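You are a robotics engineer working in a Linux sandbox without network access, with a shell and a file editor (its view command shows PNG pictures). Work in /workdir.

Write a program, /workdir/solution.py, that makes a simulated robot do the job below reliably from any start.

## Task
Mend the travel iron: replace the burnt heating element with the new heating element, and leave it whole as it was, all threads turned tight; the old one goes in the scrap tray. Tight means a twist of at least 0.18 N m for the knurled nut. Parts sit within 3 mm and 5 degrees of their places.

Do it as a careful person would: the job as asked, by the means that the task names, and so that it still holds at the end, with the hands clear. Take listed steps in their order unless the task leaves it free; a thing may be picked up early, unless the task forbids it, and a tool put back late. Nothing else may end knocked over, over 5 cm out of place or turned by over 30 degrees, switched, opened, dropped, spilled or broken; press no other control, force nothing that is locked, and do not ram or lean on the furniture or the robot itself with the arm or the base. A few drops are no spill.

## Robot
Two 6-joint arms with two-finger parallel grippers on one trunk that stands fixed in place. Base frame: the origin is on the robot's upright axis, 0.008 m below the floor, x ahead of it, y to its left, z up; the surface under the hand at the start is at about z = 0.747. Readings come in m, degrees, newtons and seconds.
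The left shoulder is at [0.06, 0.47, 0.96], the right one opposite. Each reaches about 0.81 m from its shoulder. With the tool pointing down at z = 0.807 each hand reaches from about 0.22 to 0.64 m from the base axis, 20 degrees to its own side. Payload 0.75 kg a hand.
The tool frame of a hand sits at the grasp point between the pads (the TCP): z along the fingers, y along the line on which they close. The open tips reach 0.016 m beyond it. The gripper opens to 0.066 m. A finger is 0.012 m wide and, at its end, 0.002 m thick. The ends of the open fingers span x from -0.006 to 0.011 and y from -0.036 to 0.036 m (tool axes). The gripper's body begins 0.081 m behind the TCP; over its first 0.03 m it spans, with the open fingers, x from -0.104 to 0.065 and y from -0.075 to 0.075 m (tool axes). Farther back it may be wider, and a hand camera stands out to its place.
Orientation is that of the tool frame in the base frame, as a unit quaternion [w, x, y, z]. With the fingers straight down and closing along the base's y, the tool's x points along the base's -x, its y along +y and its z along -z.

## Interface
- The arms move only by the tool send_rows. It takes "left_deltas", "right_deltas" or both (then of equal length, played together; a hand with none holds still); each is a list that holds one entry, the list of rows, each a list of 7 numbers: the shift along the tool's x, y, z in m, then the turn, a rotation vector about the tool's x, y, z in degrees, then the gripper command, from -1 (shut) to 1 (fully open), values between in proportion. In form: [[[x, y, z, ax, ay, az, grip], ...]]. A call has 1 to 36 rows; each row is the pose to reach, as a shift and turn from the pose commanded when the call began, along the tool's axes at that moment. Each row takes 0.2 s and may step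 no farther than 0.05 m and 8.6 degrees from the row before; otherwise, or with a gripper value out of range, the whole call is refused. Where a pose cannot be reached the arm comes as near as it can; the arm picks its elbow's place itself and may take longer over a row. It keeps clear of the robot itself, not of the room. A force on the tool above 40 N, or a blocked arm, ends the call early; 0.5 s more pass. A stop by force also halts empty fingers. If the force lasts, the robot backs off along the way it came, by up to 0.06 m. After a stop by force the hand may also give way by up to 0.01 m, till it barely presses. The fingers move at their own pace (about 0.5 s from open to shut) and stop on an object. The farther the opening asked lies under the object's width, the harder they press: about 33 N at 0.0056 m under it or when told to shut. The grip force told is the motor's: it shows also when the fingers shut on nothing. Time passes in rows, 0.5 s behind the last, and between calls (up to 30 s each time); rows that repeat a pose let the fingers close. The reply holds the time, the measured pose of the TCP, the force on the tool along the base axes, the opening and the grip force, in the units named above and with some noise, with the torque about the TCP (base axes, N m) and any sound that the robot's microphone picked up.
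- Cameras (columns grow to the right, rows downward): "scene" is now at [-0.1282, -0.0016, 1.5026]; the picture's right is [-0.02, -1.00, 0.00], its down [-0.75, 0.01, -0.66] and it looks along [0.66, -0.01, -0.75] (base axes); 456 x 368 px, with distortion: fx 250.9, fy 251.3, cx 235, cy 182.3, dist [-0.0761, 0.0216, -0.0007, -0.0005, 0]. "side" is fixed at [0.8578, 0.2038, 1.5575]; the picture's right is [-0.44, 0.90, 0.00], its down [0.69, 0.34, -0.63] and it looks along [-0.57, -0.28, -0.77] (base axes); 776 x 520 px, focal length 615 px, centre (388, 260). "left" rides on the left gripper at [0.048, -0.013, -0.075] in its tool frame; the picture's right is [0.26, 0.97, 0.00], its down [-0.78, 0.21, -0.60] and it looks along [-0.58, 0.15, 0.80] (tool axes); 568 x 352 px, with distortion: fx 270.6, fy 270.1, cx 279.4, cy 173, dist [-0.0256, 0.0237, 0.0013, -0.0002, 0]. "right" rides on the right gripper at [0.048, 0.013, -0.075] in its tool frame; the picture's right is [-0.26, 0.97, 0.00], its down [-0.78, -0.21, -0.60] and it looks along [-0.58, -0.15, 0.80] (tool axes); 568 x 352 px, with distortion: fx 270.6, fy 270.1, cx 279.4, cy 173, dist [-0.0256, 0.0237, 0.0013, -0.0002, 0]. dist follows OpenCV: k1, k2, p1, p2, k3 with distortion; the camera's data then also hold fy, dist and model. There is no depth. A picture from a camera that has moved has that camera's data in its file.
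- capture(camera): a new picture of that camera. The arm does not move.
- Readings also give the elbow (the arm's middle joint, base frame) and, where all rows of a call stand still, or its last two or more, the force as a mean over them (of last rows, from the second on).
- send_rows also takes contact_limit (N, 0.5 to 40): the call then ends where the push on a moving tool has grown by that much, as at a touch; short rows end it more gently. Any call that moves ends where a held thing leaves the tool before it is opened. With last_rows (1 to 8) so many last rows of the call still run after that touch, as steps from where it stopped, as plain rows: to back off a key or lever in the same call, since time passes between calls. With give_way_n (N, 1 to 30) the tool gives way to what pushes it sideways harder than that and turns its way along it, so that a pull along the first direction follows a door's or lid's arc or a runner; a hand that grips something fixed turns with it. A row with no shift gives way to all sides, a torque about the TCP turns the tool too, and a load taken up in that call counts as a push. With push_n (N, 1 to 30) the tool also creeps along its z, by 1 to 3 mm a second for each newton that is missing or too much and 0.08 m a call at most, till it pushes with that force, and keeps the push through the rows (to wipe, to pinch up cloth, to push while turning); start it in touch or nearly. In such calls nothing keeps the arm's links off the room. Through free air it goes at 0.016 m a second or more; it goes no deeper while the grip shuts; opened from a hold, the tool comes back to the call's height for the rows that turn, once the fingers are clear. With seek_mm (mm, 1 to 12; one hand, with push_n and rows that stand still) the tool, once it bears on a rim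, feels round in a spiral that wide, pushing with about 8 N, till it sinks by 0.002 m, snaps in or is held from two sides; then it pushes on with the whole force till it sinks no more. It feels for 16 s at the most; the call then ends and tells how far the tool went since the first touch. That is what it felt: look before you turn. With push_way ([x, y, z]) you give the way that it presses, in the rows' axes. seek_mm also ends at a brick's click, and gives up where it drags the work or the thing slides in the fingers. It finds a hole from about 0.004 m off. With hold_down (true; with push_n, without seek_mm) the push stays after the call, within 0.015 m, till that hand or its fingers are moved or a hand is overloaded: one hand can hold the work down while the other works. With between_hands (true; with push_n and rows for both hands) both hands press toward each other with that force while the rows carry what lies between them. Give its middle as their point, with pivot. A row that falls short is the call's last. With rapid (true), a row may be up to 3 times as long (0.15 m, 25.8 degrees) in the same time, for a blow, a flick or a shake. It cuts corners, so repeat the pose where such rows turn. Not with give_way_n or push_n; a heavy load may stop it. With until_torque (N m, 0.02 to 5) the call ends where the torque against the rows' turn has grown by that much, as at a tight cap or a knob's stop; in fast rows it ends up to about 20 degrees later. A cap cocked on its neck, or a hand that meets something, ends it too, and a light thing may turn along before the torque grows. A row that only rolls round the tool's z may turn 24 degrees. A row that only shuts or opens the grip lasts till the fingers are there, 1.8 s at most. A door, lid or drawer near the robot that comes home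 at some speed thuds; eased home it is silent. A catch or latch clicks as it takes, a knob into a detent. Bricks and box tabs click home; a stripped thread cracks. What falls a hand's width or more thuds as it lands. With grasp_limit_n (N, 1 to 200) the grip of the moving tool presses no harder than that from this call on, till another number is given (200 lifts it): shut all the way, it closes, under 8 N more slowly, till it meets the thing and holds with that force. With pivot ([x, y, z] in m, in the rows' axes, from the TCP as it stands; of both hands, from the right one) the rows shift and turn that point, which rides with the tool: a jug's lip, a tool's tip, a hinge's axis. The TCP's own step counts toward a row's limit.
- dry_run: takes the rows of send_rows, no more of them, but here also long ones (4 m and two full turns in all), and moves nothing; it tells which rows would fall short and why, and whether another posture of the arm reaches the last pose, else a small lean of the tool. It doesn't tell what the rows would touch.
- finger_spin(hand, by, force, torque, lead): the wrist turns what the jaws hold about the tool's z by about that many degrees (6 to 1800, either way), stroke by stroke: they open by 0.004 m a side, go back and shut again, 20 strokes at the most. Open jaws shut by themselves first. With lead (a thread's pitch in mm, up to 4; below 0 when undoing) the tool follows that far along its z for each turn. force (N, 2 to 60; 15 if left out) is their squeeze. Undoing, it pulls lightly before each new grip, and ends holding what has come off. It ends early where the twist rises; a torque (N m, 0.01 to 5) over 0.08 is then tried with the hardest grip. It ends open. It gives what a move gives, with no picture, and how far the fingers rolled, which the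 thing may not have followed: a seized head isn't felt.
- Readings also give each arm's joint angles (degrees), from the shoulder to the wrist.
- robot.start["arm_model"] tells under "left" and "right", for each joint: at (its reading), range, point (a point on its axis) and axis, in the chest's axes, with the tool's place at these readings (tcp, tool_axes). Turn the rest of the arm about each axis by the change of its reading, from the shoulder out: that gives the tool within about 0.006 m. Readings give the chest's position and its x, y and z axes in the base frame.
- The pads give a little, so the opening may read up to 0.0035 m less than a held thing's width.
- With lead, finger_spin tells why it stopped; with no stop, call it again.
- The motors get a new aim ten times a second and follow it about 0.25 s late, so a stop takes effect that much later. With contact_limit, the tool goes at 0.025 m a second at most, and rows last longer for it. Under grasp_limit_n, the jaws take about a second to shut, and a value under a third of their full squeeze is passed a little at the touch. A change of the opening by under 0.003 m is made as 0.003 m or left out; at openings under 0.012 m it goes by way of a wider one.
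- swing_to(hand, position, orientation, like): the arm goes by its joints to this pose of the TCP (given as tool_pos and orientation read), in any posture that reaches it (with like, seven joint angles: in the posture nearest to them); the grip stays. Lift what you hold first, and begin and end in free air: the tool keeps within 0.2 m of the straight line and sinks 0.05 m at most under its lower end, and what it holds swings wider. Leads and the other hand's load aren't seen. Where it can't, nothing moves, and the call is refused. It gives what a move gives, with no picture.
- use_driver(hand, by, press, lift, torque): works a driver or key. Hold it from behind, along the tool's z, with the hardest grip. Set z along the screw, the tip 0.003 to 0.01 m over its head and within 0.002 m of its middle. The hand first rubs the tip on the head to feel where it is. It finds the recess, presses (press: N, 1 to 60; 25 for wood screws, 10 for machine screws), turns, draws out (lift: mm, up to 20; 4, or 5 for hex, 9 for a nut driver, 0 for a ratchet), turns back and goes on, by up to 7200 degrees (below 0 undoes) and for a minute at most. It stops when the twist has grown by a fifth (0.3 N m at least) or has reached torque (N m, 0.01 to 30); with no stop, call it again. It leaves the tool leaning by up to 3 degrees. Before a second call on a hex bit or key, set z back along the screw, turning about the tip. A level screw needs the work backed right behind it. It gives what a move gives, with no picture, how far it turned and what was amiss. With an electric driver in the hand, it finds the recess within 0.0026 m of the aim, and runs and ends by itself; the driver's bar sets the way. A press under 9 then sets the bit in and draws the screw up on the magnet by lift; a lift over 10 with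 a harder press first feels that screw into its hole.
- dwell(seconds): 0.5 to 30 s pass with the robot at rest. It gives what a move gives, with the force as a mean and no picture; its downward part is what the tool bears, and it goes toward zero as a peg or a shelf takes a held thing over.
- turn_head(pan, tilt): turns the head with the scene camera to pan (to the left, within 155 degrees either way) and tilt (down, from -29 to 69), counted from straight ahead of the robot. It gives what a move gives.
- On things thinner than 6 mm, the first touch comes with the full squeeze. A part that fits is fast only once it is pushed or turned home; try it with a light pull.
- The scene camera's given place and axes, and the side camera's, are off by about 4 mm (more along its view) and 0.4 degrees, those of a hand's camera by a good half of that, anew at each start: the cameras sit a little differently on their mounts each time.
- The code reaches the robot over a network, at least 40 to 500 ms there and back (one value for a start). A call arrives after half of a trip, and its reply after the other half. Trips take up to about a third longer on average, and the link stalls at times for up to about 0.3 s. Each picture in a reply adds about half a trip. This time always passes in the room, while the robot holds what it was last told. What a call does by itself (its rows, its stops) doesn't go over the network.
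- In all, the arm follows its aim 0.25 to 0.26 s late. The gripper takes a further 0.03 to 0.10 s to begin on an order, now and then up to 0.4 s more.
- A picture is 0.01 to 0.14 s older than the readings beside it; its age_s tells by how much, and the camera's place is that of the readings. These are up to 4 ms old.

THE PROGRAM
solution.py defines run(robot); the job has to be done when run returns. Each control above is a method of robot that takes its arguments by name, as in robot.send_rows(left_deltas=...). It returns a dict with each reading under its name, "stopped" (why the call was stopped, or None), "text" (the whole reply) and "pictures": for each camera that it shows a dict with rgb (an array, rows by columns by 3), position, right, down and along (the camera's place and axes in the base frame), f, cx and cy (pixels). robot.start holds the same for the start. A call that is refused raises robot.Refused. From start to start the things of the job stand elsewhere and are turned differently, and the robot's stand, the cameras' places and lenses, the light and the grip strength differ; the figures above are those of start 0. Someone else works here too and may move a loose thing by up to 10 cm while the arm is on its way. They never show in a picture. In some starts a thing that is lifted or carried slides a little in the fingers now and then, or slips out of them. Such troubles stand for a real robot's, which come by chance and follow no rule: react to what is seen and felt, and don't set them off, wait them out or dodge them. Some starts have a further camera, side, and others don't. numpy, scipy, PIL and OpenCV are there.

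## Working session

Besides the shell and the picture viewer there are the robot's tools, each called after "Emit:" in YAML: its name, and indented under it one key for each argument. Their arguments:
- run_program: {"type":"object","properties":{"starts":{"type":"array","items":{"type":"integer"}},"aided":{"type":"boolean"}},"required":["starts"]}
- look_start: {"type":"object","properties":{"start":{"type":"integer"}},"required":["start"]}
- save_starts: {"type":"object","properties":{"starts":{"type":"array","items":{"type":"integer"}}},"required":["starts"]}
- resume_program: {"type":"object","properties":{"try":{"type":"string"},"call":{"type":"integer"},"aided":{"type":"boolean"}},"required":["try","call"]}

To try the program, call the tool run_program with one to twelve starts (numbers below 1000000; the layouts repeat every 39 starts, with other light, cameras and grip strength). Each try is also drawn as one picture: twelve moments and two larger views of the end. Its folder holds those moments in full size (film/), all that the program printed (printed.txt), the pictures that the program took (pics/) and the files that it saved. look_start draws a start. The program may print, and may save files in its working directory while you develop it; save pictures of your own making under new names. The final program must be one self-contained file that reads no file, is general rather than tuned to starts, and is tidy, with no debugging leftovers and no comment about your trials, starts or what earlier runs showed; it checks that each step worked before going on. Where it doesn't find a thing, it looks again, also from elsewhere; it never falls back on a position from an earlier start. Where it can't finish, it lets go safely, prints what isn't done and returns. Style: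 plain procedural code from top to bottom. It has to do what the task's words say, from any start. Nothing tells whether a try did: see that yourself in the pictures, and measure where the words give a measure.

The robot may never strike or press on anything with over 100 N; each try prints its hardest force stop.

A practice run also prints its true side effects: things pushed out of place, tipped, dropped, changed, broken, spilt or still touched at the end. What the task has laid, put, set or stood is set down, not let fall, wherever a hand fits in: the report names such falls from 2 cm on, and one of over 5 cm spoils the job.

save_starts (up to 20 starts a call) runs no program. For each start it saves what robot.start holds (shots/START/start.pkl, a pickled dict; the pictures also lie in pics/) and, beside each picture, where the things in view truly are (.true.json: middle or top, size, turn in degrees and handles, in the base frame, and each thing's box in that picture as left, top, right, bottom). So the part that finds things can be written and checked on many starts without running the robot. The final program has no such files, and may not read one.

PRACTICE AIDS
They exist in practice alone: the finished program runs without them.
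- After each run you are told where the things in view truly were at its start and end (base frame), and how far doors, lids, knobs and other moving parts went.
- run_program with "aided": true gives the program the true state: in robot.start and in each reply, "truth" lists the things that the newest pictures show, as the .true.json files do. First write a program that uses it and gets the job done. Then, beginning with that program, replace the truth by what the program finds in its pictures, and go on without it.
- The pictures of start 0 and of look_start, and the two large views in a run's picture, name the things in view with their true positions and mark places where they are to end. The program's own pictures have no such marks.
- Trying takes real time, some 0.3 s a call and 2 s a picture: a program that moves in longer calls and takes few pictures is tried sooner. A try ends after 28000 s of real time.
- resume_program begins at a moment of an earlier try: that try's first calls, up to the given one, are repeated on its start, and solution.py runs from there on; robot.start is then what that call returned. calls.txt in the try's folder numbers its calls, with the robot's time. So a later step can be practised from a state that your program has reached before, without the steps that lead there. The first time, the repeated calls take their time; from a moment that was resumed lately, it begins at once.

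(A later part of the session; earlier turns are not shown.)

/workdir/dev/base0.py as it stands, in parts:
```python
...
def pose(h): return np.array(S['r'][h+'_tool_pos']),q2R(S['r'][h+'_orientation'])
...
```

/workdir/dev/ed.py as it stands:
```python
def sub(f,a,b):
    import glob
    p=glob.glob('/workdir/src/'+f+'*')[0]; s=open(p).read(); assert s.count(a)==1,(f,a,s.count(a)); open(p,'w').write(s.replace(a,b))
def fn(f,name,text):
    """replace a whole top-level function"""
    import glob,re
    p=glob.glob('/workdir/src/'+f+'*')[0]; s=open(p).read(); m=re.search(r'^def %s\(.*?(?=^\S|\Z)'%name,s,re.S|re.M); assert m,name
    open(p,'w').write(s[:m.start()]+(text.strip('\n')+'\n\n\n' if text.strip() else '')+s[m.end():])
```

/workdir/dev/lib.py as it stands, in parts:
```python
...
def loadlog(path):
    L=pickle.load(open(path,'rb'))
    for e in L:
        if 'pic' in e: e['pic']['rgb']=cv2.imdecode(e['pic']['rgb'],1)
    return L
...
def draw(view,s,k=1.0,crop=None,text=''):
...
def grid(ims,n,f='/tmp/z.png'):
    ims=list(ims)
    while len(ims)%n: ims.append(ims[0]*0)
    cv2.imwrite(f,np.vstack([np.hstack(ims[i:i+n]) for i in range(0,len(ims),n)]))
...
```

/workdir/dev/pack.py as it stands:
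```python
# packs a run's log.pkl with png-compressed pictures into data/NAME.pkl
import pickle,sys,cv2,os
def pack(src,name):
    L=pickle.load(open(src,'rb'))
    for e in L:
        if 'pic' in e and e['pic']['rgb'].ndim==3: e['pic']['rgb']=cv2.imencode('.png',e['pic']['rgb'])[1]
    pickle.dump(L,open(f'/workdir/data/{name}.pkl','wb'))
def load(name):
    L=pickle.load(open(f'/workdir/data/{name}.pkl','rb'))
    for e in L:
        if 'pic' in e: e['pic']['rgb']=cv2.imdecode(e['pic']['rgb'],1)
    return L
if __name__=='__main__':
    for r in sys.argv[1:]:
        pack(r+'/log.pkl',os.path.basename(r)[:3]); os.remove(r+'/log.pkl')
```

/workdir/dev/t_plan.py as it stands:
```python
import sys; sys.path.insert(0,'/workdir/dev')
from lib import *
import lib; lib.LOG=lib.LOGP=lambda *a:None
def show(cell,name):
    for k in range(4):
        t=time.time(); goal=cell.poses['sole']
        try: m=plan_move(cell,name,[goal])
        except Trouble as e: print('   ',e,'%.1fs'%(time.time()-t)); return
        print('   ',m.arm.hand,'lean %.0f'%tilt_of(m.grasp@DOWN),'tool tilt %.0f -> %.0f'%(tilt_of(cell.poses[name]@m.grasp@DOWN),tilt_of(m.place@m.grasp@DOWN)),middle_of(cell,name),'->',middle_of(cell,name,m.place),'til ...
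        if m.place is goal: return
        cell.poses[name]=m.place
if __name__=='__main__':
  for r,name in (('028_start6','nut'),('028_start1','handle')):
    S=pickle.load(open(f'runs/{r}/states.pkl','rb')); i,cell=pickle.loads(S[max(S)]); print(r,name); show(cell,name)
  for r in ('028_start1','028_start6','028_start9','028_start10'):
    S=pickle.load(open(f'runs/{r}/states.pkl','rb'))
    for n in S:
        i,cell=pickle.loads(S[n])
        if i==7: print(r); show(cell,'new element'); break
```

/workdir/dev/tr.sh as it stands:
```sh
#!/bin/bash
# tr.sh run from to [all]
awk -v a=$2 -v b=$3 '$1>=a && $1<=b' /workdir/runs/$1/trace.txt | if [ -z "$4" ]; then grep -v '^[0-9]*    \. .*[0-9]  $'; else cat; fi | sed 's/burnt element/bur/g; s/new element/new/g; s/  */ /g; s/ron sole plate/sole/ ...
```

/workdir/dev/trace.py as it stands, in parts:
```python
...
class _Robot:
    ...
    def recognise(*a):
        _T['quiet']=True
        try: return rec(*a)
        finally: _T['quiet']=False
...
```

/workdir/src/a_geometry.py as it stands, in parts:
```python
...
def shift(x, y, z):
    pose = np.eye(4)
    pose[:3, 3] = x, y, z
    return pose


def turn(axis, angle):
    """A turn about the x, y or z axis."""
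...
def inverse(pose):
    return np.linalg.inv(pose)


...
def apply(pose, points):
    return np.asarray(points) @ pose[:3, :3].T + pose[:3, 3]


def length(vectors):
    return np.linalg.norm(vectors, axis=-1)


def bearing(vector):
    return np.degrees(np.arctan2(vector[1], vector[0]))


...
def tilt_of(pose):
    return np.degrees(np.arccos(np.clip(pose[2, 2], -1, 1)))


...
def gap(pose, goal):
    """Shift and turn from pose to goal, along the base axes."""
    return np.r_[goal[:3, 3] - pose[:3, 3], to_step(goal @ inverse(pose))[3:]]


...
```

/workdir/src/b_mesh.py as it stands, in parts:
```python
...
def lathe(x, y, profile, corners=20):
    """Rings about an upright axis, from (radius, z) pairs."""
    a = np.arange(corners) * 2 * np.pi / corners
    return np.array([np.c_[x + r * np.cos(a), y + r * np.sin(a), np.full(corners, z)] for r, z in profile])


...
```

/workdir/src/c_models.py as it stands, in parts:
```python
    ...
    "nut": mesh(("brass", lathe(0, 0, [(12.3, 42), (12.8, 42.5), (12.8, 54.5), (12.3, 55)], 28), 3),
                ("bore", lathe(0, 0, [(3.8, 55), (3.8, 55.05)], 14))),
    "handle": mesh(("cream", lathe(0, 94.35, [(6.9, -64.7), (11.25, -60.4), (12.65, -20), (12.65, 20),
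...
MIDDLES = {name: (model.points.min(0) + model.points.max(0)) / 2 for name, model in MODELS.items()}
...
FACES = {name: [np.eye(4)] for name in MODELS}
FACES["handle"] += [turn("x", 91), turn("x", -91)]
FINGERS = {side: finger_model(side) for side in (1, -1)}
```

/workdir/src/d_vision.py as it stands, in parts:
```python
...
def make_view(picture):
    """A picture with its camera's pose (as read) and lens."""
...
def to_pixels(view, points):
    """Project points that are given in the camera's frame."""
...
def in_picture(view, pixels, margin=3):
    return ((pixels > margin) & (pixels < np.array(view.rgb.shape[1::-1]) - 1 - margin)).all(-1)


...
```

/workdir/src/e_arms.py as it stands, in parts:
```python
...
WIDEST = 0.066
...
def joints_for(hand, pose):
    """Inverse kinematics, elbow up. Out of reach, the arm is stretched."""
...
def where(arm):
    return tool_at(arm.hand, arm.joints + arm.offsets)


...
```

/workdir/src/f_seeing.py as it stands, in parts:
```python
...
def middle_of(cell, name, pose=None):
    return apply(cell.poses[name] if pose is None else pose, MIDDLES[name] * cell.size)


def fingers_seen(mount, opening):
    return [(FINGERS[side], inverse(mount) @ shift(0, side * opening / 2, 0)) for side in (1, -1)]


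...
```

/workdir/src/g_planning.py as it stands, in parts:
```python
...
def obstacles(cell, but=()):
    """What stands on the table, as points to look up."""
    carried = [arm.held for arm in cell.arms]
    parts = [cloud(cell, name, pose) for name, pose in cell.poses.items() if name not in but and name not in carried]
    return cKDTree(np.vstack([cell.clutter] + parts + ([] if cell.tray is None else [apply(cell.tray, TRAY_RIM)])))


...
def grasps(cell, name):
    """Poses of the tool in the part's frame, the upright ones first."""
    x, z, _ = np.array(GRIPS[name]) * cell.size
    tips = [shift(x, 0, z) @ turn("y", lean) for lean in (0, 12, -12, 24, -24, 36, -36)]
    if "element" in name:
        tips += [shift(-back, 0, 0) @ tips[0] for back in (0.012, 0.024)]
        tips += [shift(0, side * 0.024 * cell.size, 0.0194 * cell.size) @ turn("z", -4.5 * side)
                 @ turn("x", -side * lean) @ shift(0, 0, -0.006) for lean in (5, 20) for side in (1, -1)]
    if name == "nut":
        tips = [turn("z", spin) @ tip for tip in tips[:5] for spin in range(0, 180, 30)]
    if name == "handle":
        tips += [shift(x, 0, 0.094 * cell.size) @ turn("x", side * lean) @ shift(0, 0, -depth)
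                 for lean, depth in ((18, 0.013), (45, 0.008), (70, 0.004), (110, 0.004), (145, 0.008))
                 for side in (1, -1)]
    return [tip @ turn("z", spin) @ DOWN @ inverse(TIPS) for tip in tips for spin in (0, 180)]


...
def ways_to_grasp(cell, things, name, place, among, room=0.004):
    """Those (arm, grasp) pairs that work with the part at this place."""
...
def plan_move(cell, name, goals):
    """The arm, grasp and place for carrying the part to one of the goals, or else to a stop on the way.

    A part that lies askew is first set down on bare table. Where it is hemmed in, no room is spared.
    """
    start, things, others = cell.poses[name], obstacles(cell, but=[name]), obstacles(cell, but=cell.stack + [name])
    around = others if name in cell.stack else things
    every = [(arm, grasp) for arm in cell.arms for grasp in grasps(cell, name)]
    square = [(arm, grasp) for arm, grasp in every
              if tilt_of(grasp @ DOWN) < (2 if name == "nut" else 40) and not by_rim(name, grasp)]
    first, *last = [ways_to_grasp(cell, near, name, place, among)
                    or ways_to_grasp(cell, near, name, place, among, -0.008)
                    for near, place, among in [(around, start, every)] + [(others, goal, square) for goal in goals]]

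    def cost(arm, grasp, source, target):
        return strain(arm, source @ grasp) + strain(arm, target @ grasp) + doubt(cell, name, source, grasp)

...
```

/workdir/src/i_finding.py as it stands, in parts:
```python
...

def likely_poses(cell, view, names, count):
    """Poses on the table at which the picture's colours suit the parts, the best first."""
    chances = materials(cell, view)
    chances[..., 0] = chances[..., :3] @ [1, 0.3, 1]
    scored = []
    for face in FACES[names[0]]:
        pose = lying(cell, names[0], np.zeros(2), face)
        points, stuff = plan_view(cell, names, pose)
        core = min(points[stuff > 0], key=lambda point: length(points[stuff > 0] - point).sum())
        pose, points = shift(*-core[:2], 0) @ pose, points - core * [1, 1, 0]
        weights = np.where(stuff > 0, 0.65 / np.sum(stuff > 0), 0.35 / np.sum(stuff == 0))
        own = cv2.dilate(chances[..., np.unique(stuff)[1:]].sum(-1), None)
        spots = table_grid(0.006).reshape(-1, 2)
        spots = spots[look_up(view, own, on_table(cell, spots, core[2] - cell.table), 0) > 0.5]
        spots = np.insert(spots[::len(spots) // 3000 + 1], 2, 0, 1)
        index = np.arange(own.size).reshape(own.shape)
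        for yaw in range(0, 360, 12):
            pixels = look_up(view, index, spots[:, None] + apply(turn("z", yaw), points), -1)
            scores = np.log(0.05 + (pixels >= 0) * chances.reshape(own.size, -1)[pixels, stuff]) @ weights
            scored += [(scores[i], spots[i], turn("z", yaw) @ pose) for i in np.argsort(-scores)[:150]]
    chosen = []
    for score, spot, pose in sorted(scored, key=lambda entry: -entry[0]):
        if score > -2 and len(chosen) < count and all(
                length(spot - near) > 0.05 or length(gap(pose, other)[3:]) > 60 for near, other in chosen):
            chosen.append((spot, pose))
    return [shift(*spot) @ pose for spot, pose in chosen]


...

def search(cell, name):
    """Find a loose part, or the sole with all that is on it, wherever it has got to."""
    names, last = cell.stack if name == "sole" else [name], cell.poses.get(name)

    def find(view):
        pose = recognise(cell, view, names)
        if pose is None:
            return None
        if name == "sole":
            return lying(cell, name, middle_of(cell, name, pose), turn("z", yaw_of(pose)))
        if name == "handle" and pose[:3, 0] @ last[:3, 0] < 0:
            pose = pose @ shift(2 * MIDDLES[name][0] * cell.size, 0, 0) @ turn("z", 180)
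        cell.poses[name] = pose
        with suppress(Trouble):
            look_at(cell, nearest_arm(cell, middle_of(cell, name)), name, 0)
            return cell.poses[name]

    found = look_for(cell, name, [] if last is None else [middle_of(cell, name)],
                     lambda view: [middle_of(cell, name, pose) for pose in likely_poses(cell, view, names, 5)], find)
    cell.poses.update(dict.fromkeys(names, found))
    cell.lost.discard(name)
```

```bash
cd /workdir && bash dev/tr.sh 050_start862 225 400 | grep -v candidate | head -90; cat runs/050_start862/printed.txt
```

```text
228 fit 29 sole+bur+hood+nut 0.69 [-0.8 0.4 -0.2 0. -0. 0.1] tilt0.4 ERR [7.1 1.2 4.7] -0 t0
228 fit 29 nut 0.63 [-0.1 0.4 0.3 -0. -0. -0. ] tilt0.4 ERR [6.7 1.3 3. ] -28 t0
228 on pins nut 4.393045696839848
230 home_in miss [ 0.3 -0.4 0.5 0.1 -0.1 0.4] trim [-0.8 0.1 -1. -0.1 0.2 -0.1] q [ 32.8 41.5 75.8 0.3 64.4 151.5]
234 true avel iron hood [0.501, -0.197, 0.775] -16.0 0 [0.758, 0.792]
234 true knurled nut [0.485, -0.192, 0.8] -47.0 0 [0.793, 0.806]
240 fit 30 sole+bur+hood+nut 0.67 [ 0.2 0.3 0.1 0. -0. 0.1] tilt0.5 ERR [7.4 1.6 4.8] -0 t0
240 fit 30 nut 0.63 [-0.3 0.4 0.3 -0. 0. 0. ] tilt0.5 ERR [6.6 1.6 3.4] 31 t0
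240 on pins nut 4.682225270853491
242 home_in miss [ 0.3 0.3 -0.2 -0.2 0.1 0.2] trim [-1.1 -0.8 -0.8 -0. 0.1 -0.1] q [ 32.7 41.2 76.2 0.4 64. 151.1]
246 true avel iron hood [0.501, -0.197, 0.775] -16.0 0 [0.758, 0.792]
246 true knurled nut [0.485, -0.191, 0.8] -110.0 1 [0.793, 0.807]
252 fit 31 sole+bur+hood+nut 0.68 [-0.2 0.2 0.1 0. -0.1 0.1] tilt0.5 ERR [7.1 1.7 4.9] -0 t0
252 fit 31 nut 0.65 [-0.3 0.3 0.2 0. 0. 0. ] tilt0.5 ERR [6.4 1.6 3.6] 93 t0
252 on pins nut 4.8955095982216035
253 home_in miss [-0.7 -0.3 -1.1 -0.2 0.3 0. ] trim [0. 0. 0. 0. 0. 0.] q [ 32.7 41.1 76.1 0.3 63.9 151. ]
257 true avel iron hood [0.502, -0.197, 0.775] -16.0 0 [0.758, 0.792]
257 true knurled nut [0.486, -0.192, 0.8] -168.0 0 [0.793, 0.806]
263 fit 32 sole+bur+hood+nut 0.70 [ 0.3 0.1 -0.1 0. -0. 0. ] tilt0.6 ERR [6.4 1.8 4.8] -0 t0
263 fit 32 nut 0.63 [-0.2 0.2 0.1 -0. -0. -0. ] tilt0.6 ERR [6.8 1.6 3.6] 152 t0
263 on pins nut 4.965476573644323
264 home_in miss [-0.2 -0.4 0.1 -0.1 0. -0.2] trim [0. 0. 0. 0. 0. 0.] q [ 32.7 41.4 75.9 0.4 64.1 150.8]
268 true avel iron hood [0.502, -0.197, 0.775] -16.0 0 [0.758, 0.792]
268 true knurled nut [0.486, -0.191, 0.8] 131.0 0 [0.793, 0.806]
269 pull 0 7.618873089258016
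269 lift right nut
271 fit 33 nut 0.65 [-0.3 -0. -0. 0. -0.1 -0. ] tilt0.3 ERR [7. 1.1 3.8] 153 t0
271 fit 33 nut 0.66 [-0.7 0.1 -0.7 0.1 -0.7 0.1] tilt1.0 ERR [6.7 1.2 3.2] 153 t0
271 fit 33 sole+bur+hood 0.76 [ 0. -1.6 -1.3 -0.3 0.1 -0.3] tilt0.4 ERR [7.4 0.1 3.5] -0 t0
271 clear 31.470027713809245
271 park right
271 set_down right 
272 . r t686 [ 448.1 -208.7 845.7] q5 -103.9 F [0.3, 1.2, -1.3] Mz -0.05 op0.0 23.5 STOP stopped in row 16 (right hand): the held thing left the tool; the commanded pose 
272 TROUBLE stopped in row 16 (right hand): the held thing left the tool; the commanded pose is now the measured one
272 recover 
275 search nut
326 fit 44 nut 0.36 [ 5.8 -2.6 -6.9 -3.4 1.2 -0.3] tilt5.2 ERR [12.3 -0.8 -9.1] 120 t90
326 fit 44 nut 0.30 [ 1.3 -4.2 -2.1 0.2 -3.2 -0. ] tilt8.8 ERR [ 1. -4.5 7.7] 120 t90
326 fit 44 nut 0.34 [-3.2 -5.6 2.9 2.6 -1.6 0.4] tilt8.0 ERR [-10.3 -7.9 24.6] 121 t90
326 fit 44 nut 0.36 [ 6.8 -2.3 -8.2 -3.7 2.2 -0.4] tilt4.6 ERR [ 13.2 -0.6 -10.4] 120 t90
326 fit 44 nut 0.30 [ 0.1 2.7 0.6 -0. -0.2 -0.1] tilt5.4 ERR [12.4 1.9 -8.5] 120 t90
326 fit 44 nut 0.33 [-2.8 -0.6 3.6 -2.1 -5.8 -0.6] tilt14.7 ERR [-1.7 -5.1 11.3] 120 t90
326 fit 44 nut 0.34 [-0.3 -0. 0.6 1.1 -1.1 0. ] tilt9.5 ERR [-10.6 -7.9 25.3] 121 t90
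344 fit 48 nut 0.32 [-0.7 -0.8 -7.3 7.6 0.5 0.8] tilt12.4 ERR [ 15.7 4.3 -11.5] 121 t90
344 fit 48 nut 0.36 [-3.2 -5.3 -7.4 7.1 1.9 0.7] tilt11.4 ERR [ 6.5 -2.2 0.4] 120 t90
344 fit 48 nut 0.33 [-5.9 -6.5 -3.4 7. 0.8 0.7] tilt11.7 ERR [-3. -5.5 16.5] 120 t90
344 fit 48 nut 0.19 [-0. -1.3 -1.6 1.7 -0.2 0.1] tilt7.8 ERR [16.4 3.8 -5.8] 120 t90
344 fit 48 nut 0.34 [ 1. 0.4 -3.3 0.2 1.3 0.5] tilt12.1 ERR [ 16.7 4.6 -14.8] 121 t90
344 fit 48 nut 0.39 [ 1.6 0.5 -2.6 5.7 2.9 1. ] tilt16.6 ERR [ 8.1 -1.8 -2.2] 121 t90
344 fit 48 nut 0.34 [ 0.2 0.2 -0.5 2.7 0.3 0.3] tilt14.2 ERR [-2.8 -5.3 15.9] 121 t90
350 fit 50 nut 0.33 [ 0.7 1.5 -4.3 -5.8 1. -1.9] tilt33.4 ERR [ 3.1 -3.7 7. ] 125 t90
350 fit 50 nut 0.36 [ 2.8 2.4 -8.5 -12.8 -1.9 -6.7] tilt30.2 ERR [-1.6 -4.8 14.8] 121 t90
350 fit 50 nut 0.34 [ 0.7 0.6 -5.5 -14.5 -0.9 -7. ] tilt28.5 ERR [-10.7 -8.6 29.8] 120 t90
350 fit 50 nut 0.32 [ 1.1 1.6 -5.2 -4.7 0.6 -1.7] tilt34.5 ERR [ 3.5 -3.6 6.1] 126 t90
350 fit 50 nut 0.35 [-1.2 0.1 1.3 -7.3 -2.3 -4. ] tilt29.6 ERR [ 1.9 -3.6 8.3] 122 t90
350 fit 50 nut 0.40 [ 0.4 0.1 -1. -4.3 -0.4 -2.1] tilt28.1 ERR [-1.3 -4.7 13.8] 119 t90
350 fit 50 nut 0.38 [ 0.2 -0. -0.6 -3.4 -0.1 -1.6] tilt26.7 ERR [-10.5 -8.6 29.2] 119 t90
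350 recover 
350 search nut
356 fit 52 nut 0.44 [ 1.9 -0.4 -3.1 13.5 -5.5 6.4] tilt72.7 ERR [4.9 1.4 6.9] 154 t90
356 fit 52 nut 0.48 [ 2.7 1.8 -3.2 4. -3.4 1.5] tilt63.7 ERR [-1.1 1.4 18.8] 142 t90
356 fit 52 nut 0.45 [ 6.6 3.1 -9.9 5.8 -3.2 1.8] tilt65.0 ERR [-4. 0.7 24.1] 143 t90
356 fit 52 nut 0.47 [-1.2 0.3 3.7 2.7 -2.4 0.2] tilt62.0 ERR [ 1.9 2. 13.7] 140 t90
356 fit 52 nut 0.54 [ 4.3 -0.6 -9.6 13.1 -5.5 4.8] tilt86.9 ERR [ 9.2 0.8 -2.7] 176 t90
356 fit 52 nut 0.49 [-0. 0. 0.1 0.4 -0.5 0.2] tilt64.3 ERR [-1.1 1.4 18.9] 143 t90
356 fit 52 nut 0.46 [ 1.9 0.5 -3.3 -0.6 -0.2 -0.3] tilt64.7 ERR [-2.1 1.1 20.7] 143 t90
356 STEP 4 take_off nut
356 take_hold right nut 
361 fit 53 nut 0.66 [-1.7 0.2 8. -0.8 -0.1 -2.7] tilt86.2 ERR [7.5 1. 5.3] 172 t90
361 fit 53 nut 0.17 [-3.7 -6.1 0.2 -7.7 2.7 -3.2] tilt78.7 ERR [-18.5 -36.1 9.5] 163 t90
361 fit 53 nut 0.14 [-2. -1. -0.2 8.9 -2.9 1. ] tilt96.1 ERR [-40.8 -61.8 21.1] -171 t90
361 fit 53 nut 0.21 [-5.2 -8.9 5.5 16.4 -8.5 4. ] tilt105.3 ERR [ 4. -8.1 2.8] -159 t90
361 fit 53 nut 0.66 [ 0. -0. 0. -0. -0.2 -0.3] tilt86.3 ERR [7.6 1. 5.3] 172 t90
361 fit 53 nut 0.17 [ 0.2 0.3 -0.2 -1.7 -1.6 0.4] tilt78.0 ERR [-18.3 -35.9 9.3] 163 t90
361 fit 53 nut 0.15 [-0.6 -0.2 0.2 -2.4 -1. 3.9] tilt94.3 ERR [-41.5 -62. 21.3] -170 t90
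364 home_in miss [ 0.6 0. -0.1 -0. -0.5 -0. ] trim [-0.8 -0. 0. 0.2 0.3 -0.1] q [ 11.9 33.8 120.2 106.2 54.4 -125.8]
370 lift right nut
372 fit 54 nut 0.57 [-1.4 -0.1 -1.1 0.3 0.7 -0.4] tilt85.6 ERR [6.9 0.3 4.5] 173 t89
372 fit 54 nut 0.59 [-1.4 -0.1 -0.9 2.7 0.1 -1.8] tilt88.0 ERR [7. 0.3 4.7] 175 t89
372 set_down right 
377 fit 55 nut 0.49 [-0.2 0. -0.1 0.1 -0. -0.1] tilt0.2 ERR [ 5.6 -0.1 7.3] -166 t6
377 fit 55 nut 0.60 [-0. 0.9 -2.6 3.2 5.7 2.1] tilt6.7 ERR [5.8 0.7 4.8] -164 t6
384 fit 56 nut 0.61 [ 0.1 0. -4.3 -1.6 1.5 -0. ] tilt1.8 ERR [ 6. -0.1 3.1] -166 t0
384 fit 56 nut 0.60 [ 1.1 0.6 -16. -2.2 2. -0.1] tilt2.5 ERR [ 6. -0.2 3.5] -167 t0
384 fit 56 nut 0.60 [ 2.2 1.1 -27.5 -2.5 2.4 -0.1] tilt3.0 ERR [ 5.9 -0.2 4. ] -167 t0
384 fit 56 nut 0.61 [ 0.2 0. -4.4 -1.6 0.9 0. ] tilt1.4 ERR [ 6.1 -0.1 3.1] -166 t0
384 fit 56 nut 0.61 [ 0.1 -0.1 -0.1 -1.3 -0.4 -0. ] tilt2.7 ERR [ 6.1 -0.2 3.1] -167 t0
384 fit 56 nut 0.63 [ 0.3 0.2 -1. 1.6 -2.2 0. ] tilt0.6 ERR [6.3 0.1 2.5] -167 t0
384 fit 56 nut 0.60 [ 0. -0.1 -0.7 -1. 0.5 -0. ] tilt4.1 ERR [ 5.9 -0.3 3.3] -167 t0
384 fit 56 nut 0.61 [ 0.3 0.2 0. -0. -0. 0. ] tilt0.0 ERR [6.2 0.1 2.6] -166 t0
While undoing the nut: stopped in row 16 (right hand): the held thing left the tool; the commanded pose is now the measured one
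While undoing the nut: the nut is nowhere to be seen
While starting the nut on its thread: stopped in row 5 (right hand): the held thing left the tool; the commanded pose is now the measured one
While starting the nut on its thread: the nut is nowhere to be seen
While starting the nut on its thread: the nut is nowhere to be seen
While starting the nut on its thread: the nut is nowhere to be seen
While starting the nut on its thread: the nut is nowhere to be seen
While starting the nut on its thread: the nut is nowhere to be seen
While starting the nut on its thread: the nut is nowhere to be seen
While starting the nut on its thread: the nut is nowhere to be seen
While starting the nut on its thread: the nut is nowhere to be seen
While starting the nut on its thread: the nut is nowhere to be seen
While starting the nut on its thread: the nut is nowhere to be seen
While starting the nut on its thread: the nut is nowhere to be seen
Not done: starting the nut on its thread; turning the nut tight; pressing the handle home
```

```bash
cd /workdir && cat src/e_arms.py
```

```text
# ---------------------------------------------------------------- arms

SHOULDER = np.array([0.06, -0.47, 0.96])
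UPPER_ARM, ELBOW_SET, FOREARM, WRIST = 0.30585, 11.227, 0.3, 0.1997
MIRROR = {"left": np.diag([1.0, -1, 1, 1]), "right": np.eye(4)}
STIFFNESS = np.array([0.75, 4.6, 4.0, 1.3, 2.5, 0.18])  # N m per degree
WIDEST = 0.066
# The fingertips lie beside the tool's z. Their own z is the line from the wrist's centre.
TIPS = shift(0.004, 0, 0.016) @ turn("y", 1.062)


def shoulder_of(arm):
    return apply(MIRROR[arm.hand], SHOULDER)


def tool_at(hand, joints):
    """Forward kinematics."""
    pose = (shift(*SHOULDER) @ turn("z", joints[0]) @ turn("y", joints[1] + ELBOW_SET) @ shift(0, 0, UPPER_ARM)
            @ turn("y", joints[2] - ELBOW_SET) @ shift(0, 0, FOREARM)
            @ turn("z", joints[3]) @ turn("y", joints[4]) @ turn("z", joints[5]) @ shift(0, 0, WRIST))
    return MIRROR[hand] @ pose @ MIRROR[hand]


def joints_for(hand, pose):
    """Inverse kinematics, elbow up. Out of reach, the arm is stretched."""
    pose = MIRROR[hand] @ pose @ MIRROR[hand]
    wrist = pose[:3, 3] - WRIST * pose[:3, 2] - SHOULDER
    span = min(length(wrist), 0.6005)
    slope = bearing([wrist[2], length(wrist[:2])])
    upper, fore = (np.degrees(np.arccos(np.clip((a * a + span * span - b * b) / (2 * a * span), -1, 1)))
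                   for a, b in ((UPPER_ARM, FOREARM), (FOREARM, UPPER_ARM)))
    rest = turn("y", -slope - fore) @ turn("z", -bearing(wrist)) @ pose
    return np.array([bearing(wrist), slope - upper - ELBOW_SET, upper + fore + ELBOW_SET,
                     bearing(rest[:2, 2]), tilt_of(rest), bearing(rest[2, :2] * [-1, 1])])


def spin_of(arm, pose):
    """How far the last joint is rolled from its middle at this pose, clockwise as seen along the tool."""
    return joints_for(arm.hand, pose)[5] * MIRROR[arm.hand][1, 1]


def note(arm, reply):
    """Keep the arm's readings from a reply."""
    pose = shift(*reply[arm.hand + "_tool_pos"])
    pose[:3, :3] = Rotation.from_quat(np.roll(reply[arm.hand + "_orientation"], -1)).as_matrix()
    arm.joints = joints_for(arm.hand, pose)
    arm.opening = reply[arm.hand + "_opening"]
    arm.force, arm.moment = np.array(reply[arm.hand + "_force"]), np.array(reply[arm.hand + "_moment"])
    arm.heard += reply.get("heard") or ""


def where(arm):
    return tool_at(arm.hand, arm.joints + arm.offsets)


def meant(arm):
    """Where the tool was last sent."""
    return tool_at(arm.hand, arm.goal + arm.offsets)


def droop(joints):
    """How far each joint sags under its aim, and how far friction makes it trail."""
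    reach = np.sin(np.radians([joints[1] + ELBOW_SET, joints[1] + joints[2]])) @ [UPPER_ARM, FOREARM]
    return np.array([0, 2.3 * reach, 0.45, 0, 0, 0]), np.array([0.08, 1.6 * reach, 0.3, 0.2, 0.2, 0.2])


def renew_aim(arm):
    """In free air, tell the arm its aim outright: rows only add to the last one, so their errors add up."""
    pose = tool_at(arm.hand, arm.aim)
    with suppress(arm.robot.Refused):
        note(arm, arm.robot.swing_to(
            hand=arm.hand, position=pose[:3, 3].tolist(), like=np.insert(arm.aim, 2, 0).tolist(),
            orientation=np.roll(Rotation.from_matrix(pose[:3, :3]).as_quat(), 1).tolist()))
        arm.jolted = False


def halt_here(arm):
    arm.aim, arm.goal, arm.push, arm.jolted = arm.joints - droop(arm.joints)[0], arm.joints, 0, True


def send(arm, steps, **options):
    """Send rows with the present grip. Tells why the call was stopped, if it was."""
    rows = [[*map(float, step), float(np.clip(2 * arm.grip / WIDEST - 1, -1, 1))] for step in steps]
    try:
        reply = arm.robot.send_rows(**{arm.hand + "_deltas": [rows]}, **options)
    except arm.robot.Refused:
        halt_here(arm)
        raise
    note(arm, reply)
    if reply["stopped"]:
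        halt_here(arm)
    return reply["stopped"]


def play(arm, aims):
    for first in range(0, len(aims), 28):
        origin, batch = inverse(tool_at(arm.hand, arm.aim)), aims[first:first + 28]
        stopped = send(arm, [to_step(origin @ tool_at(arm.hand, aim)) for aim in batch])
        if stopped:
            raise Trouble(stopped)
        arm.aim = batch[-1]


def between(hand, start, end, shares):
    """Poses on a straight line, along which the wrist turns as its joints allow."""
    a, b = joints_for(hand, start), joints_for(hand, end)
    poses = [tool_at(hand, a + share * (b - a)) for share in shares]
    for pose, share in zip(poses, shares):
        pose[:3, 3] = start[:3, 3] + share * (end[:3, 3] - start[:3, 3])
    return poses


def glide(arm, *poses, pace=0.025, push=0):
    """Move straight through the poses, leading the joints by their sag and friction.

    The last pose is leant on with push newtons, downward.
    """
    path, start = [], meant(arm)
    for end in poses:
        change = joints_for(arm.hand, end) - joints_for(arm.hand, start)
        turning = np.abs(change[[0, 3, 5]]).sum() + abs(change[[1, 2, 4]].sum())
        count = int(max(length(gap(start, end)[:3]) / pace, turning / 4.5, abs(push - arm.push) / 4)) + 1
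        even = np.arange(1, count + 1) / count
        path += between(arm.hand, start, end, even * even * (3 - 2 * even))
        start = end
    aims = []
    for pose, force in zip(path, np.linspace(arm.push, push, len(path) + 1)[1:]):
        joints = joints_for(arm.hand, pose) - arm.offsets
        sag, trail = droop(joints)
        arm.goal, arm.slack = joints, np.clip(arm.slack + 6 * (joints - arm.goal), -trail, trail)
        heights = np.array([tool_at(arm.hand, joints + nudge)[2, 3] for nudge in np.eye(7, 6)])
        aims.append(joints - sag + arm.slack - force * np.degrees(heights[:6] - heights[6]) / STIFFNESS)
    arm.push = push
    play(arm, aims + aims[-1:])


def check_arrival(arm, pose, within):
    """Where the arm falls short of a pose, that pose is not planned for again."""
    if length(gap(where(arm), pose)[:3]) > within:
        arm.barred.append(joints_for(arm.hand, pose))
        halt_here(arm)
        raise Trouble(f"the {arm.hand} arm can't get to {pose[:3, 3].round(2)}")


def home_in(arm, pose, within):
    """Come down to the pose again and again till the readings agree. Gives the trim that this took."""
    trim = np.zeros(6)
    for attempt in range(12):
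        glide(arm, raised(nudged(pose, trim), 0.012), nudged(pose, trim), pace=0.005)
        check_arrival(arm, nudged(pose, trim), 0.015)
        miss = gap(where(arm), pose)
        if length(miss[:2]) < within and abs(miss[2]) < 0.002:
            break
        trim += miss / (1.3 + 0.6 * attempt)
    return trim


def touch_down(arm, depth):
    """Lower the tool by steps till it is held up, and tell whether it was. The arm is stiffer near its shoulder."""
    reach = length((where(arm)[:3, 3] - shoulder_of(arm))[:2])
    count, free = int(depth / np.clip(0.028 * reach ** 2, 0.0012, 0.004)) + 1, arm.force[2]
    for _ in range(count):
        level = where(arm)[2, 3]
        glide(arm, raised(meant(arm), -depth / count), pace=0.0025)
        if where(arm)[2, 3] > level - depth / count / 2 and arm.force[2] > max(free, 2) + 3.5:
            return True
    return False


def roll(arm, angle, pace=8.4, about=TIPS, **options):
    """Turn the wrist alone, clockwise as seen along the tool. Tells whether that was stopped."""
    angles = np.linspace(0, angle, int(abs(angle) / pace) + 2)[1:]
    steps = [about @ turn("z", part) @ inverse(about) for part in angles]
    arm.aim, arm.goal = (joints_for(arm.hand, tool_at(arm.hand, joints) @ steps[-1]) for joints in (arm.aim, arm.goal))
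    return send(arm, [[*step[:3, 3], *about[:3, 2] * part] for step, part in zip(steps, angles)], **options)


def set_grip(arm, opening, **options):
    arm.grip = opening
    send(arm, np.zeros((2, 6)), **options)
```

```bash
cd /workdir && for r in runs/0*; do f=$r/trace.txt; [ -f $f ] || continue; t=$(grep " fit [0-9]* nut " $f | grep -o ' t[0-9]*$' | tr -d ' t' | awk '$1>25{c[int($1/30+0.5)*30]++} END{for(k in c) printf "%s:%s ",k,c[k]}'); s=$(grep -c "search nut" $f); [ "$s" != 0 -o -n "$t" ] && echo "$(basename $r) searches=$s $t"; done; python3 - <<'E'
import sys; sys.path.insert(0,'/workdir/dev')
import lib
from lib import *
L=loadlog('runs/050_start862/log.pkl'); print(len(L))
ims=[]
for i,e in enumerate(L):
    t=[t for t in e['truth'] or [] if 'nut' in t['name']]
    if t and t[0]['tilt']>60 and e['cam']!='scene':
        v=make_view(e['pic']); s=apply(inverse(v.pose),t[0]['centre']); p=to_pixels(v,s)
        if in_picture(v,p,20) and i<112: ims.append(draw(v,None,0.4,(p[0],p[1],0.1*270/s[2]),'%d %.2f'%(i,s[2])))
print(len(ims)); grid(ims[:30],6)
E
```

```text
029_start1 searches=0 180:107 
050_start856 searches=0 60:2 90:72 
050_start862 searches=0 90:637 
378
26
```

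View /tmp/z.png

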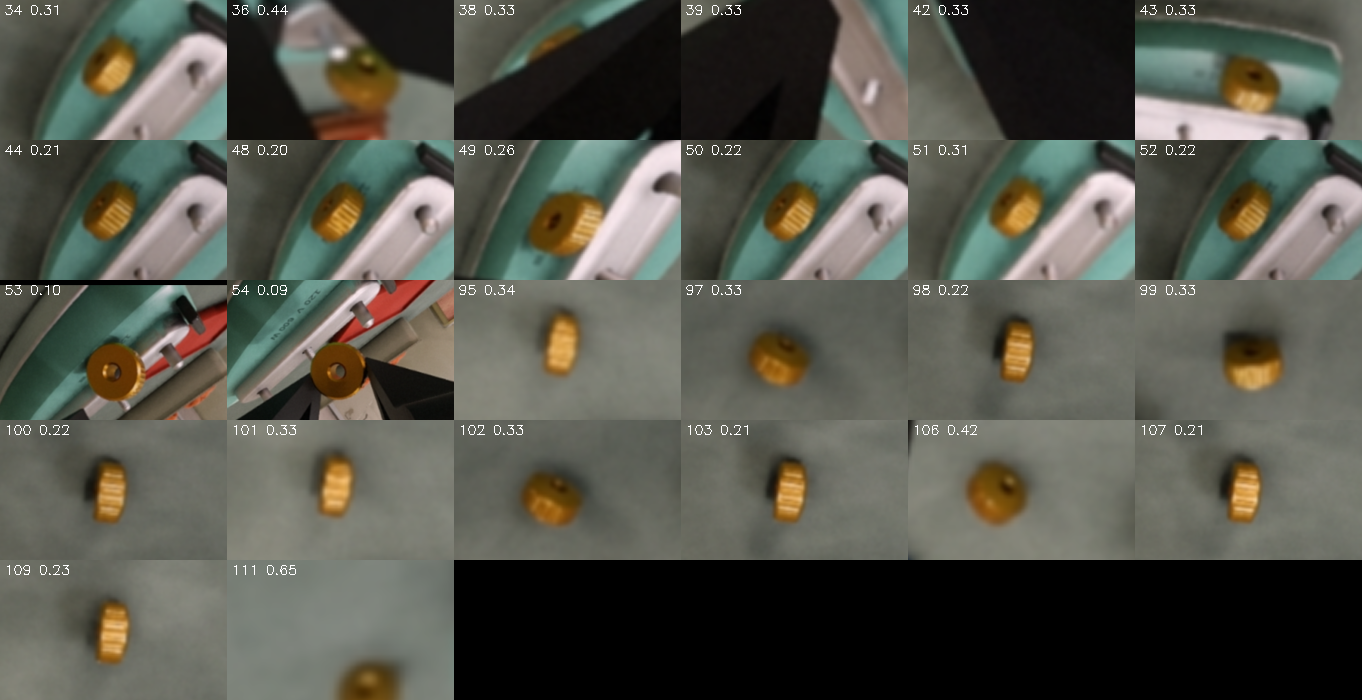

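```bash
cd /workdir && cat runs/029_start1/printed.txt | tail -5; grep "true knurled" runs/029_start1/trace.txt | tail -2; grep -n "STEP\|TROUBLE\|search" runs/050_start856/trace.txt | cut -c1-140 | tail -32; grep " fit [0-9]* nut " runs/050_start856/trace.txt | awk '{k=$1; if($5>b[k]){b[k]=$5; l[k]=$0}} END{for(k in l) print l[k]}' | sort -n | grep -v ' t[0-9]$' | sed 's/  */ /g'
```

```text
While starting the nut on its thread: stopped in row 3 (left hand): the held thing left the tool; the commanded pose is now the measured one
While starting the nut on its thread: the nut doesn't get within reach
While starting the nut on its thread: the nut doesn't get within reach
While starting the nut on its thread: the nut doesn't get within reach
Not done: starting the nut on its thread; turning the nut tight; pressing the handle home
205   true knurled nut [0.45, 0.078, 0.791] -140.0 0 [0.784, 0.798]
465   true knurled nut [0.445, 0.084, 0.804] 52.0 175 [0.795, 0.812]
2:0 STEP 0 search sole
19:13 STEP 1 calibrate sole
138:80 STEP 2 survey new element
139:80 search  new element
168:96 STEP 3 take_off handle
230:138 STEP 4 take_off nut
375:234 TROUBLE stopped in row 17 (right hand): the held thing left the tool; the commanded pose is now the measured one
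380:237 search  nut
405:245 STEP 4 take_off nut
416:248 TROUBLE the nut is not where it was
418:248 search  nut
441:254 STEP 4 take_off nut
453:258 TROUBLE the nut is not where it was
455:258 search  nut
479:265 STEP 4 take_off nut
499:276 TROUBLE the fingers met something on their way to the nut
504:279 search  nut
527:285 STEP 4 take_off nut
538:288 TROUBLE the nut is not where it was
540:288 search  nut
563:294 STEP 4 take_off nut
628:329 TROUBLE stopped in row 6 (right hand): the held thing left the tool; the commanded pose is now the measured one
633:332 search  nut
658:339 STEP 4 take_off nut
705:363 STEP 5 take_off hood
746:388 STEP 6 scrap burnt element
845:455 STEP 7 put_on new element
953:517 STEP 8 put_on hood
1018:558 STEP 9 put_on nut
1080:593 STEP 10 tighten nut
1262:718 STEP 11 put_on handle
245 fit 32 nut 0.49 [ 1.9 0.3 -3.5 -3.9 -0.8 -0.2] tilt11.5 ERR [ -7.2 -17.8 9.1] -58 t90
248 fit 33 nut 0.23 [-4.9 6.9 0.4 4.6 -5.3 1.5] tilt12.9 ERR [-18.1 -4. 21.5] -57 t90
254 fit 35 nut 0.48 [ 1. 0.4 -1.3 0.2 -2.7 -0.3] tilt17.0 ERR [ -2.9 -14.5 3.9] -152 t90
258 fit 36 nut 0.32 [-2.4 2.1 -7.5 -3.8 -0.1 -0.3] tilt24.3 ERR [ -1.2 -16.6 4.7] -152 t90
265 fit 38 nut 0.50 [-1.2 -0.3 1.3 -0. -0.7 -0.2] tilt31.3 ERR [ 0. -12.2 0.8] -154 t90
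268 fit 39 nut 0.54 [-1.2 -1.3 0.8 -0. -0.4 -0.2] tilt37.5 ERR [ 7.4 -10.7 -12.2] -156 t90
285 fit 41 nut 0.48 [ 4.5 1.7 -10.3 -7.1 1.8 -1.6] tilt11.2 ERR [ -5.9 -16.5 6.8] -139 t90
288 fit 42 nut 0.30 [ 9.6 8.3 -10.3 -2.9 2.5 -1.1] tilt14.0 ERR [ 3.4 -8.4 -2.9] -139 t90
294 fit 44 nut 0.48 [ 2.2 1.2 -2.8 -0.4 -3.8 -0.3] tilt14.9 ERR [ -3.9 -14.4 4.8] 41 t90
297 fit 45 nut 0.54 [ 1.7 2.3 -3.9 3.4 6.6 2.9] tilt11.2 ERR [ -3.8 -15.4 1.8] 44 t90
308 fit 46 nut 0.47 [ 2.9 5.3 -3.1 24.2 -12.9 1.7] tilt37.8 ERR [ -0.4 -12.9 -2. ] 31 t90
311 fit 47 nut 0.44 [-0.1 -0.1 -0.1 -0.9 0.8 -0.2] tilt1.0 ERR [ -2.3 -11.4 -0.6] 49 t52
```

```bash
cd /workdir && cp -r src old/src9 && python3 - <<'E'
import sys; sys.path.insert(0,'dev')
from ed import *
sub('c','''                ("bore", lathe(0, 0, [(3.8, 55), (3.8, 55.05)], 14))),''','''                ("bore", lathe(0, 0, [(3.8, 55), (3.8, 55.05)], 14)),
                ("bore", lathe(0, 0, [(3.8, 41.95), (3.8, 42)], 14))),''')
sub('c','''FACES["handle"] += [turn("x", 91), turn("x", -91)]
''','''FACES["handle"] += [turn("x", 91), turn("x", -91)]
FACES["nut"] += [turn("x", 90)]
''')
sub('g','''        tips = [turn("z", spin) @ tip for tip in tips[:5] for spin in range(0, 180, 30)]
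''','''        tips = [shift(0, 0, z + 0.009) @ turn("z", spin) @ turn("y", lean) @ shift(0, 0, -0.009)
                for lean in (0, 12, -12, 24, -24, 39, -39, 48, -48) for spin in range(0, 180, 30)]
''')
sub('i','''def likely_poses(''','''def turned_apart(name, pose, other):
    """Whether the part is clearly turned between two poses. The nut is the same all round and on both faces."""
    return abs(pose[:3, 2] @ other[:3, 2]) < 0.75 if name == "nut" else length(gap(pose, other)[3:]) > 60


def likely_poses(''')
sub('i','length(gap(pose, other)[3:]) > 60 for near','turned_apart(names[0], pose, other) for near')
E
cat > dev/t_rim.py <<'E'
import sys; sys.path.insert(0,'/workdir/dev')
import lib
from lib import *
lib.LOG=lib.LOGP=lambda *a:None
run=sys.argv[1]
L=loadlog(f'runs/{run}/log.pkl'); S=pickle.load(open(f'runs/{run}/states.pkl','rb'))
for i in map(int,sys.argv[2:]):
    e=L[i]; cell=pickle.loads(S[max(k for k in S if k<=e['n'])])[1]
    if 'nut' in cell.stack: cell.stack.remove('nut')
    del cell.poses['nut']
    t=[t for t in e['truth'] or [] if 'nut' in t['name']]
    v=make_view(e['pic'])
    if e['cam']=='scene':
        print(i,'scene',[(middle_of(cell,'nut',p)*1e3).round()[:2].tolist() for p in likely_poses(cell,v,['nut'],5)],t and t[0]['centre']); continue
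    arm=cell.arms[e['cam']=='right']; arm.joints=joints_for(arm.hand,v.pose@inverse(arm.stated_mount)); v.pose=where(arm)@arm.mount; v.blinds=fingers_seen(arm.mount,WIDEST)
    c=[]; lib.LOG=lambda s,p:c.append(s[13:])
    t0=time.time(); p=recognise(cell,v,['nut'])
    print(i,'%.1fs'%(time.time()-t0),t and t[0]['tilt'],'|'.join(c),None if p is None else ('tilt %.0f dir %.0f'%(tilt_of(p),bearing(p[:2,2])%180),((middle_of(cell,'nut',p)-t[0]['centre'])*1e3).round()))
E
python3 dev/t_rim.py 050_start862 34 35 43 44 49 51 56 95 96 97 98 99 100 101 102 103; python3 dev/t_rim.py 050_start856 31 32 34 35 37 38 40 41 43 44 48 49
```

```text
34 4.9s 90 0.21 0.39|0.51 0.53|0.41 0.60|0.53 0.60|0.00 0.51|0.38 0.48|0.08 0.53|0.33 0.46|0.12 0.00|0.14 0.00 ('tilt 83 dir 54', array([ 5., -1.,  4.]))
35 scene [] [0.454, -0.219, 0.79]
43 4.4s 90 0.19 0.74|0.40 0.28|0.00 0.72|0.69 0.68|0.00 0.61|0.54 0.50|0.46 0.31|0.46 0.28|0.23 0.00|0.24 0.00 ('tilt 87 dir 57', array([ 7., -4.,  5.]))
44 4.2s 90 0.46 0.83|0.62 0.87|0.10 0.75|0.40 0.61|0.47 0.69|0.35 0.49|0.00 0.60|0.37 0.51 ('tilt 85 dir 69', array([ 5., -0.,  3.]))
49 3.9s 90 0.38 0.69|0.57 0.43|0.21 0.72|0.58 0.74|0.00 0.65|0.54 0.55|0.00 0.68|0.67 0.74 ('tilt 88 dir 64', array([7., 1., 3.]))
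51 4.4s 90 0.11 0.59|0.44 0.59|0.00 0.58|0.53 0.64|0.00 0.61|0.43 0.56|0.10 0.60|0.39 0.49|0.42 0.01|0.17 0.00 ('tilt 92 dir 64', array([ 9.,  1., -1.]))
56 2.6s 0 0.61 0.84|0.61 0.86|0.41 0.70|0.41 0.70|0.33 0.58|0.35 0.58|0.35 0.64|0.20 0.38|0.25 0.00|0.45 0.09 ('tilt 2 dir 31', array([ 6., -0.,  3.]))
95 4.4s 90 0.67 0.83|0.46 0.37|0.33 0.24|0.28 0.23|0.26 0.29|0.23 0.38|0.27 0.25|0.21 0.22|0.19 0.00|0.22 0.03 ('tilt 91 dir 99', array([8., 1., 1.]))
96 scene [[354.0, -258.0], [354.0, -258.0], [354.0, -258.0], [366.0, -264.0]] [0.364, -0.267, 0.758]
97 3.7s 90 0.52 0.64|0.50 0.56|0.62 0.94|0.40 0.73|0.53 0.80|0.38 0.68|0.33 0.69|0.32 0.58 ('tilt 86 dir 88', array([6., 2., 2.]))
98 4.5s 90 0.46 0.62|0.50 0.49|0.31 0.27|0.26 0.27|0.28 0.42|0.18 0.16|0.27 0.34|0.16 0.20|0.24 0.00|0.11 0.00 ('tilt 90 dir 106', array([7., 1., 3.]))
99 4.4s 90 0.59 0.82|0.48 0.46|0.56 0.42|0.55 0.41|0.51 0.56|0.48 0.55|0.38 0.37|0.42 0.40|0.46 0.13|0.50 0.11 ('tilt 86 dir 106', array([ 9., -1.,  1.]))
100 4.6s 90 0.53 0.53|0.53 0.42|0.41 0.55|0.40 0.30|0.29 0.24|0.30 0.27|0.25 0.43|0.22 0.26|0.27 0.00|0.28 0.00 ('tilt 87 dir 108', array([6., 1., 4.]))
101 4.4s 90 0.67 0.79|0.57 0.35|0.33 0.24|0.31 0.23|0.31 0.37|0.30 0.34|0.27 0.32|0.25 0.23|0.20 0.00|0.18 0.00 ('tilt 87 dir 101', array([10.,  1., -1.]))
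102 3.4s 90 0.55 0.75|0.38 0.79|0.52 0.63|0.50 0.58|0.62 0.90|0.50 0.76|0.39 0.61|0.37 0.61 ('tilt 83 dir 103', array([ 6.,  0., -0.]))
103 4.7s 90 0.51 0.61|0.50 0.45|0.28 0.27|0.26 0.28|0.52 0.55|0.21 0.31|0.30 0.46|0.21 0.17|0.26 0.00|0.25 0.02 ('tilt 92 dir 107', array([7., 1., 3.]))
31 4.9s 90 0.41 0.26|0.49 0.36|0.00 0.61|0.50 0.51|0.22 0.53|0.37 0.36|0.43 0.54|0.59 0.79|0.24 0.00|0.20 0.00 ('tilt 84 dir 36', array([  1., -12.,  -1.]))
32 4.9s 90 0.45 0.40|0.64 0.87|0.17 0.65|0.45 0.51|0.45 0.44|0.62 0.79|0.00 0.62|0.48 0.49|0.30 0.06|0.29 0.08 ('tilt 89 dir 57', array([  2., -12.,  -4.]))
34 4.5s 90 0.28 0.62|0.42 0.46|0.00 0.61|0.52 0.48|0.39 0.53|0.62 0.70|0.23 0.55|0.53 0.42|0.24 0.00|0.21 0.00 ('tilt 91 dir 49', array([  1., -12.,   1.]))
35 4.9s 90 0.43 0.46|0.61 0.77|0.27 0.66|0.42 0.56|0.47 0.60|0.68 0.81|0.00 0.64|0.47 0.51|0.25 0.00|0.22 0.00 ('tilt 86 dir 41', array([  1., -12.,  -2.]))
37 4.3s 90 0.18 0.49|0.56 0.43|0.00 0.49|0.48 0.47|0.00 0.65|0.52 0.48|0.31 0.50|0.56 0.49|0.20 0.01|0.20 0.00 ('tilt 88 dir 21', array([  3., -11.,  -3.]))
38 5.3s 90 0.44 0.42|0.64 0.86|0.15 0.60|0.35 0.51|0.00 0.60|0.49 0.44|0.46 0.54|0.64 0.82|0.31 0.06|0.29 0.10 ('tilt 88 dir 55', array([  2., -12.,  -4.]))
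40 4.9s 90 0.00 0.58|0.50 0.48|0.00 0.59|0.42 0.43|0.40 0.48|0.59 0.71|0.18 0.59|0.48 0.45|0.23 0.00|0.20 0.00 ('tilt 91 dir 49', array([ -1., -12.,   4.]))
41 5.1s 90 0.20 0.64|0.46 0.53|0.46 0.58|0.66 0.84|0.00 0.61|0.48 0.48|0.29 0.56|0.43 0.43|0.24 0.00|0.22 0.00 ('tilt 86 dir 44', array([  2., -11.,  -4.]))
43 4.5s 90 0.11 0.41|0.50 0.45|0.36 0.66|0.53 0.46|0.00 0.54|0.51 0.43|0.30 0.52|0.55 0.46|0.22 0.01|0.18 0.00 ('tilt 93 dir 7', array([  1., -11.,  -1.]))
44 5.0s 90 0.21 0.66|0.45 0.53|0.00 0.59|0.63 0.71|0.00 0.63|0.49 0.49|0.45 0.60|0.68 0.85|0.24 0.00|0.21 0.00 ('tilt 87 dir 41', array([  2., -11.,  -3.]))
48 3.8s 0 0.33 0.35|0.53 0.23|0.36 0.28|0.36 0.25|0.72 0.52|0.72 0.52|0.47 0.22|0.30 0.26 ('tilt 3 dir 159', array([ -1., -12.,  -4.]))
49 5.3s 0 0.72 0.94|0.71 0.94|0.47 0.79|0.46 0.77|0.56 0.79|0.55 0.80|0.58 0.83|0.58 0.82|0.36 0.11|0.38 0.06 ('tilt 6 dir 33', array([ -1., -11.,  -3.]))
```

```bash
cd /workdir && python3 - <<'E'
import sys; sys.path.insert(0,'dev')
from ed import *
sub('i','''def search(cell, name):''','''def handier_way_round(cell, pose):
    """Of the nut's two faces, count as its top the one that the hands can better get at."""
    things, every = obstacles(cell, but=["nut"]), list(product(cell.arms, grasps(cell, "nut")))
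    other = pose @ shift(0, 0, 2 * MIDDLES["nut"][2] * cell.size) @ turn("y", 180)
    return max(pose, other, key=lambda place: len(ways_to_grasp(cell, things, "nut", place, every, 0)))


def search(cell, name):''')
sub('i','''            return cell.poses[name]

''','''            return handier_way_round(cell, cell.poses[name]) if name == "nut" else cell.poses[name]

''')
sub('g','''    every = [(arm, grasp) for arm in cell.arms for grasp in grasps(cell, name)]
''','''    every = [(arm, grasp) for arm in cell.arms for grasp in grasps(cell, name)]
''')
E
cat dev/t_lying.py
```

```text
import sys; sys.path.insert(0,'/workdir/dev')
from t_plan import *
rng=np.random.default_rng(int(sys.argv[2])); name=sys.argv[1]
step={'handle':11,'new element':7,'hood':8,'nut':9}[name]
for r in sorted(glob.glob('runs/041_start7*')):
    S=pickle.load(open(r+'/states.pkl','rb')); S=[b for b in S.values() if pickle.loads(b)[0]==step]
    if not S: continue
    out=[]
    for k in range(5):
        i,cell=pickle.loads(S[0]); m=middle_of(cell,name); face=FACES[name][rng.integers(1,3) if name=='handle' else 0]
        things=obstacles(cell,but=[name]); 
        while True:
            p=m+(middle_of(cell,'sole')-m)*rng.random()+rng.normal(0,.05,3)
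            pose=lying(cell,name,p,turn('z',rng.random()*360)@face)
            c=cloud(cell,name,pose)
            if things.query(c)[0].min()>0.008 and c[:,0].min()>0.19: break
        cell.poses[name]=pose; goal=cell.poses['sole']; res='LOOP'
        for n in range(4):
            try: mv=plan_move(cell,name,[goal])
            except Trouble: res='NOWAY'; break
            if mv.place is goal: res=str(n); break
            cell.poses[name]=mv.place
        out.append(res if len(res)<2 else '%s(%.2f %.2f yaw%.0f top%.0f d%.0f)'%(res,p[0],p[1],yaw_of(pose),bearing(pose[:3,2]),1e3*things.query(c)[0].min()))
    print(r[-3:],*out,flush=True)
```

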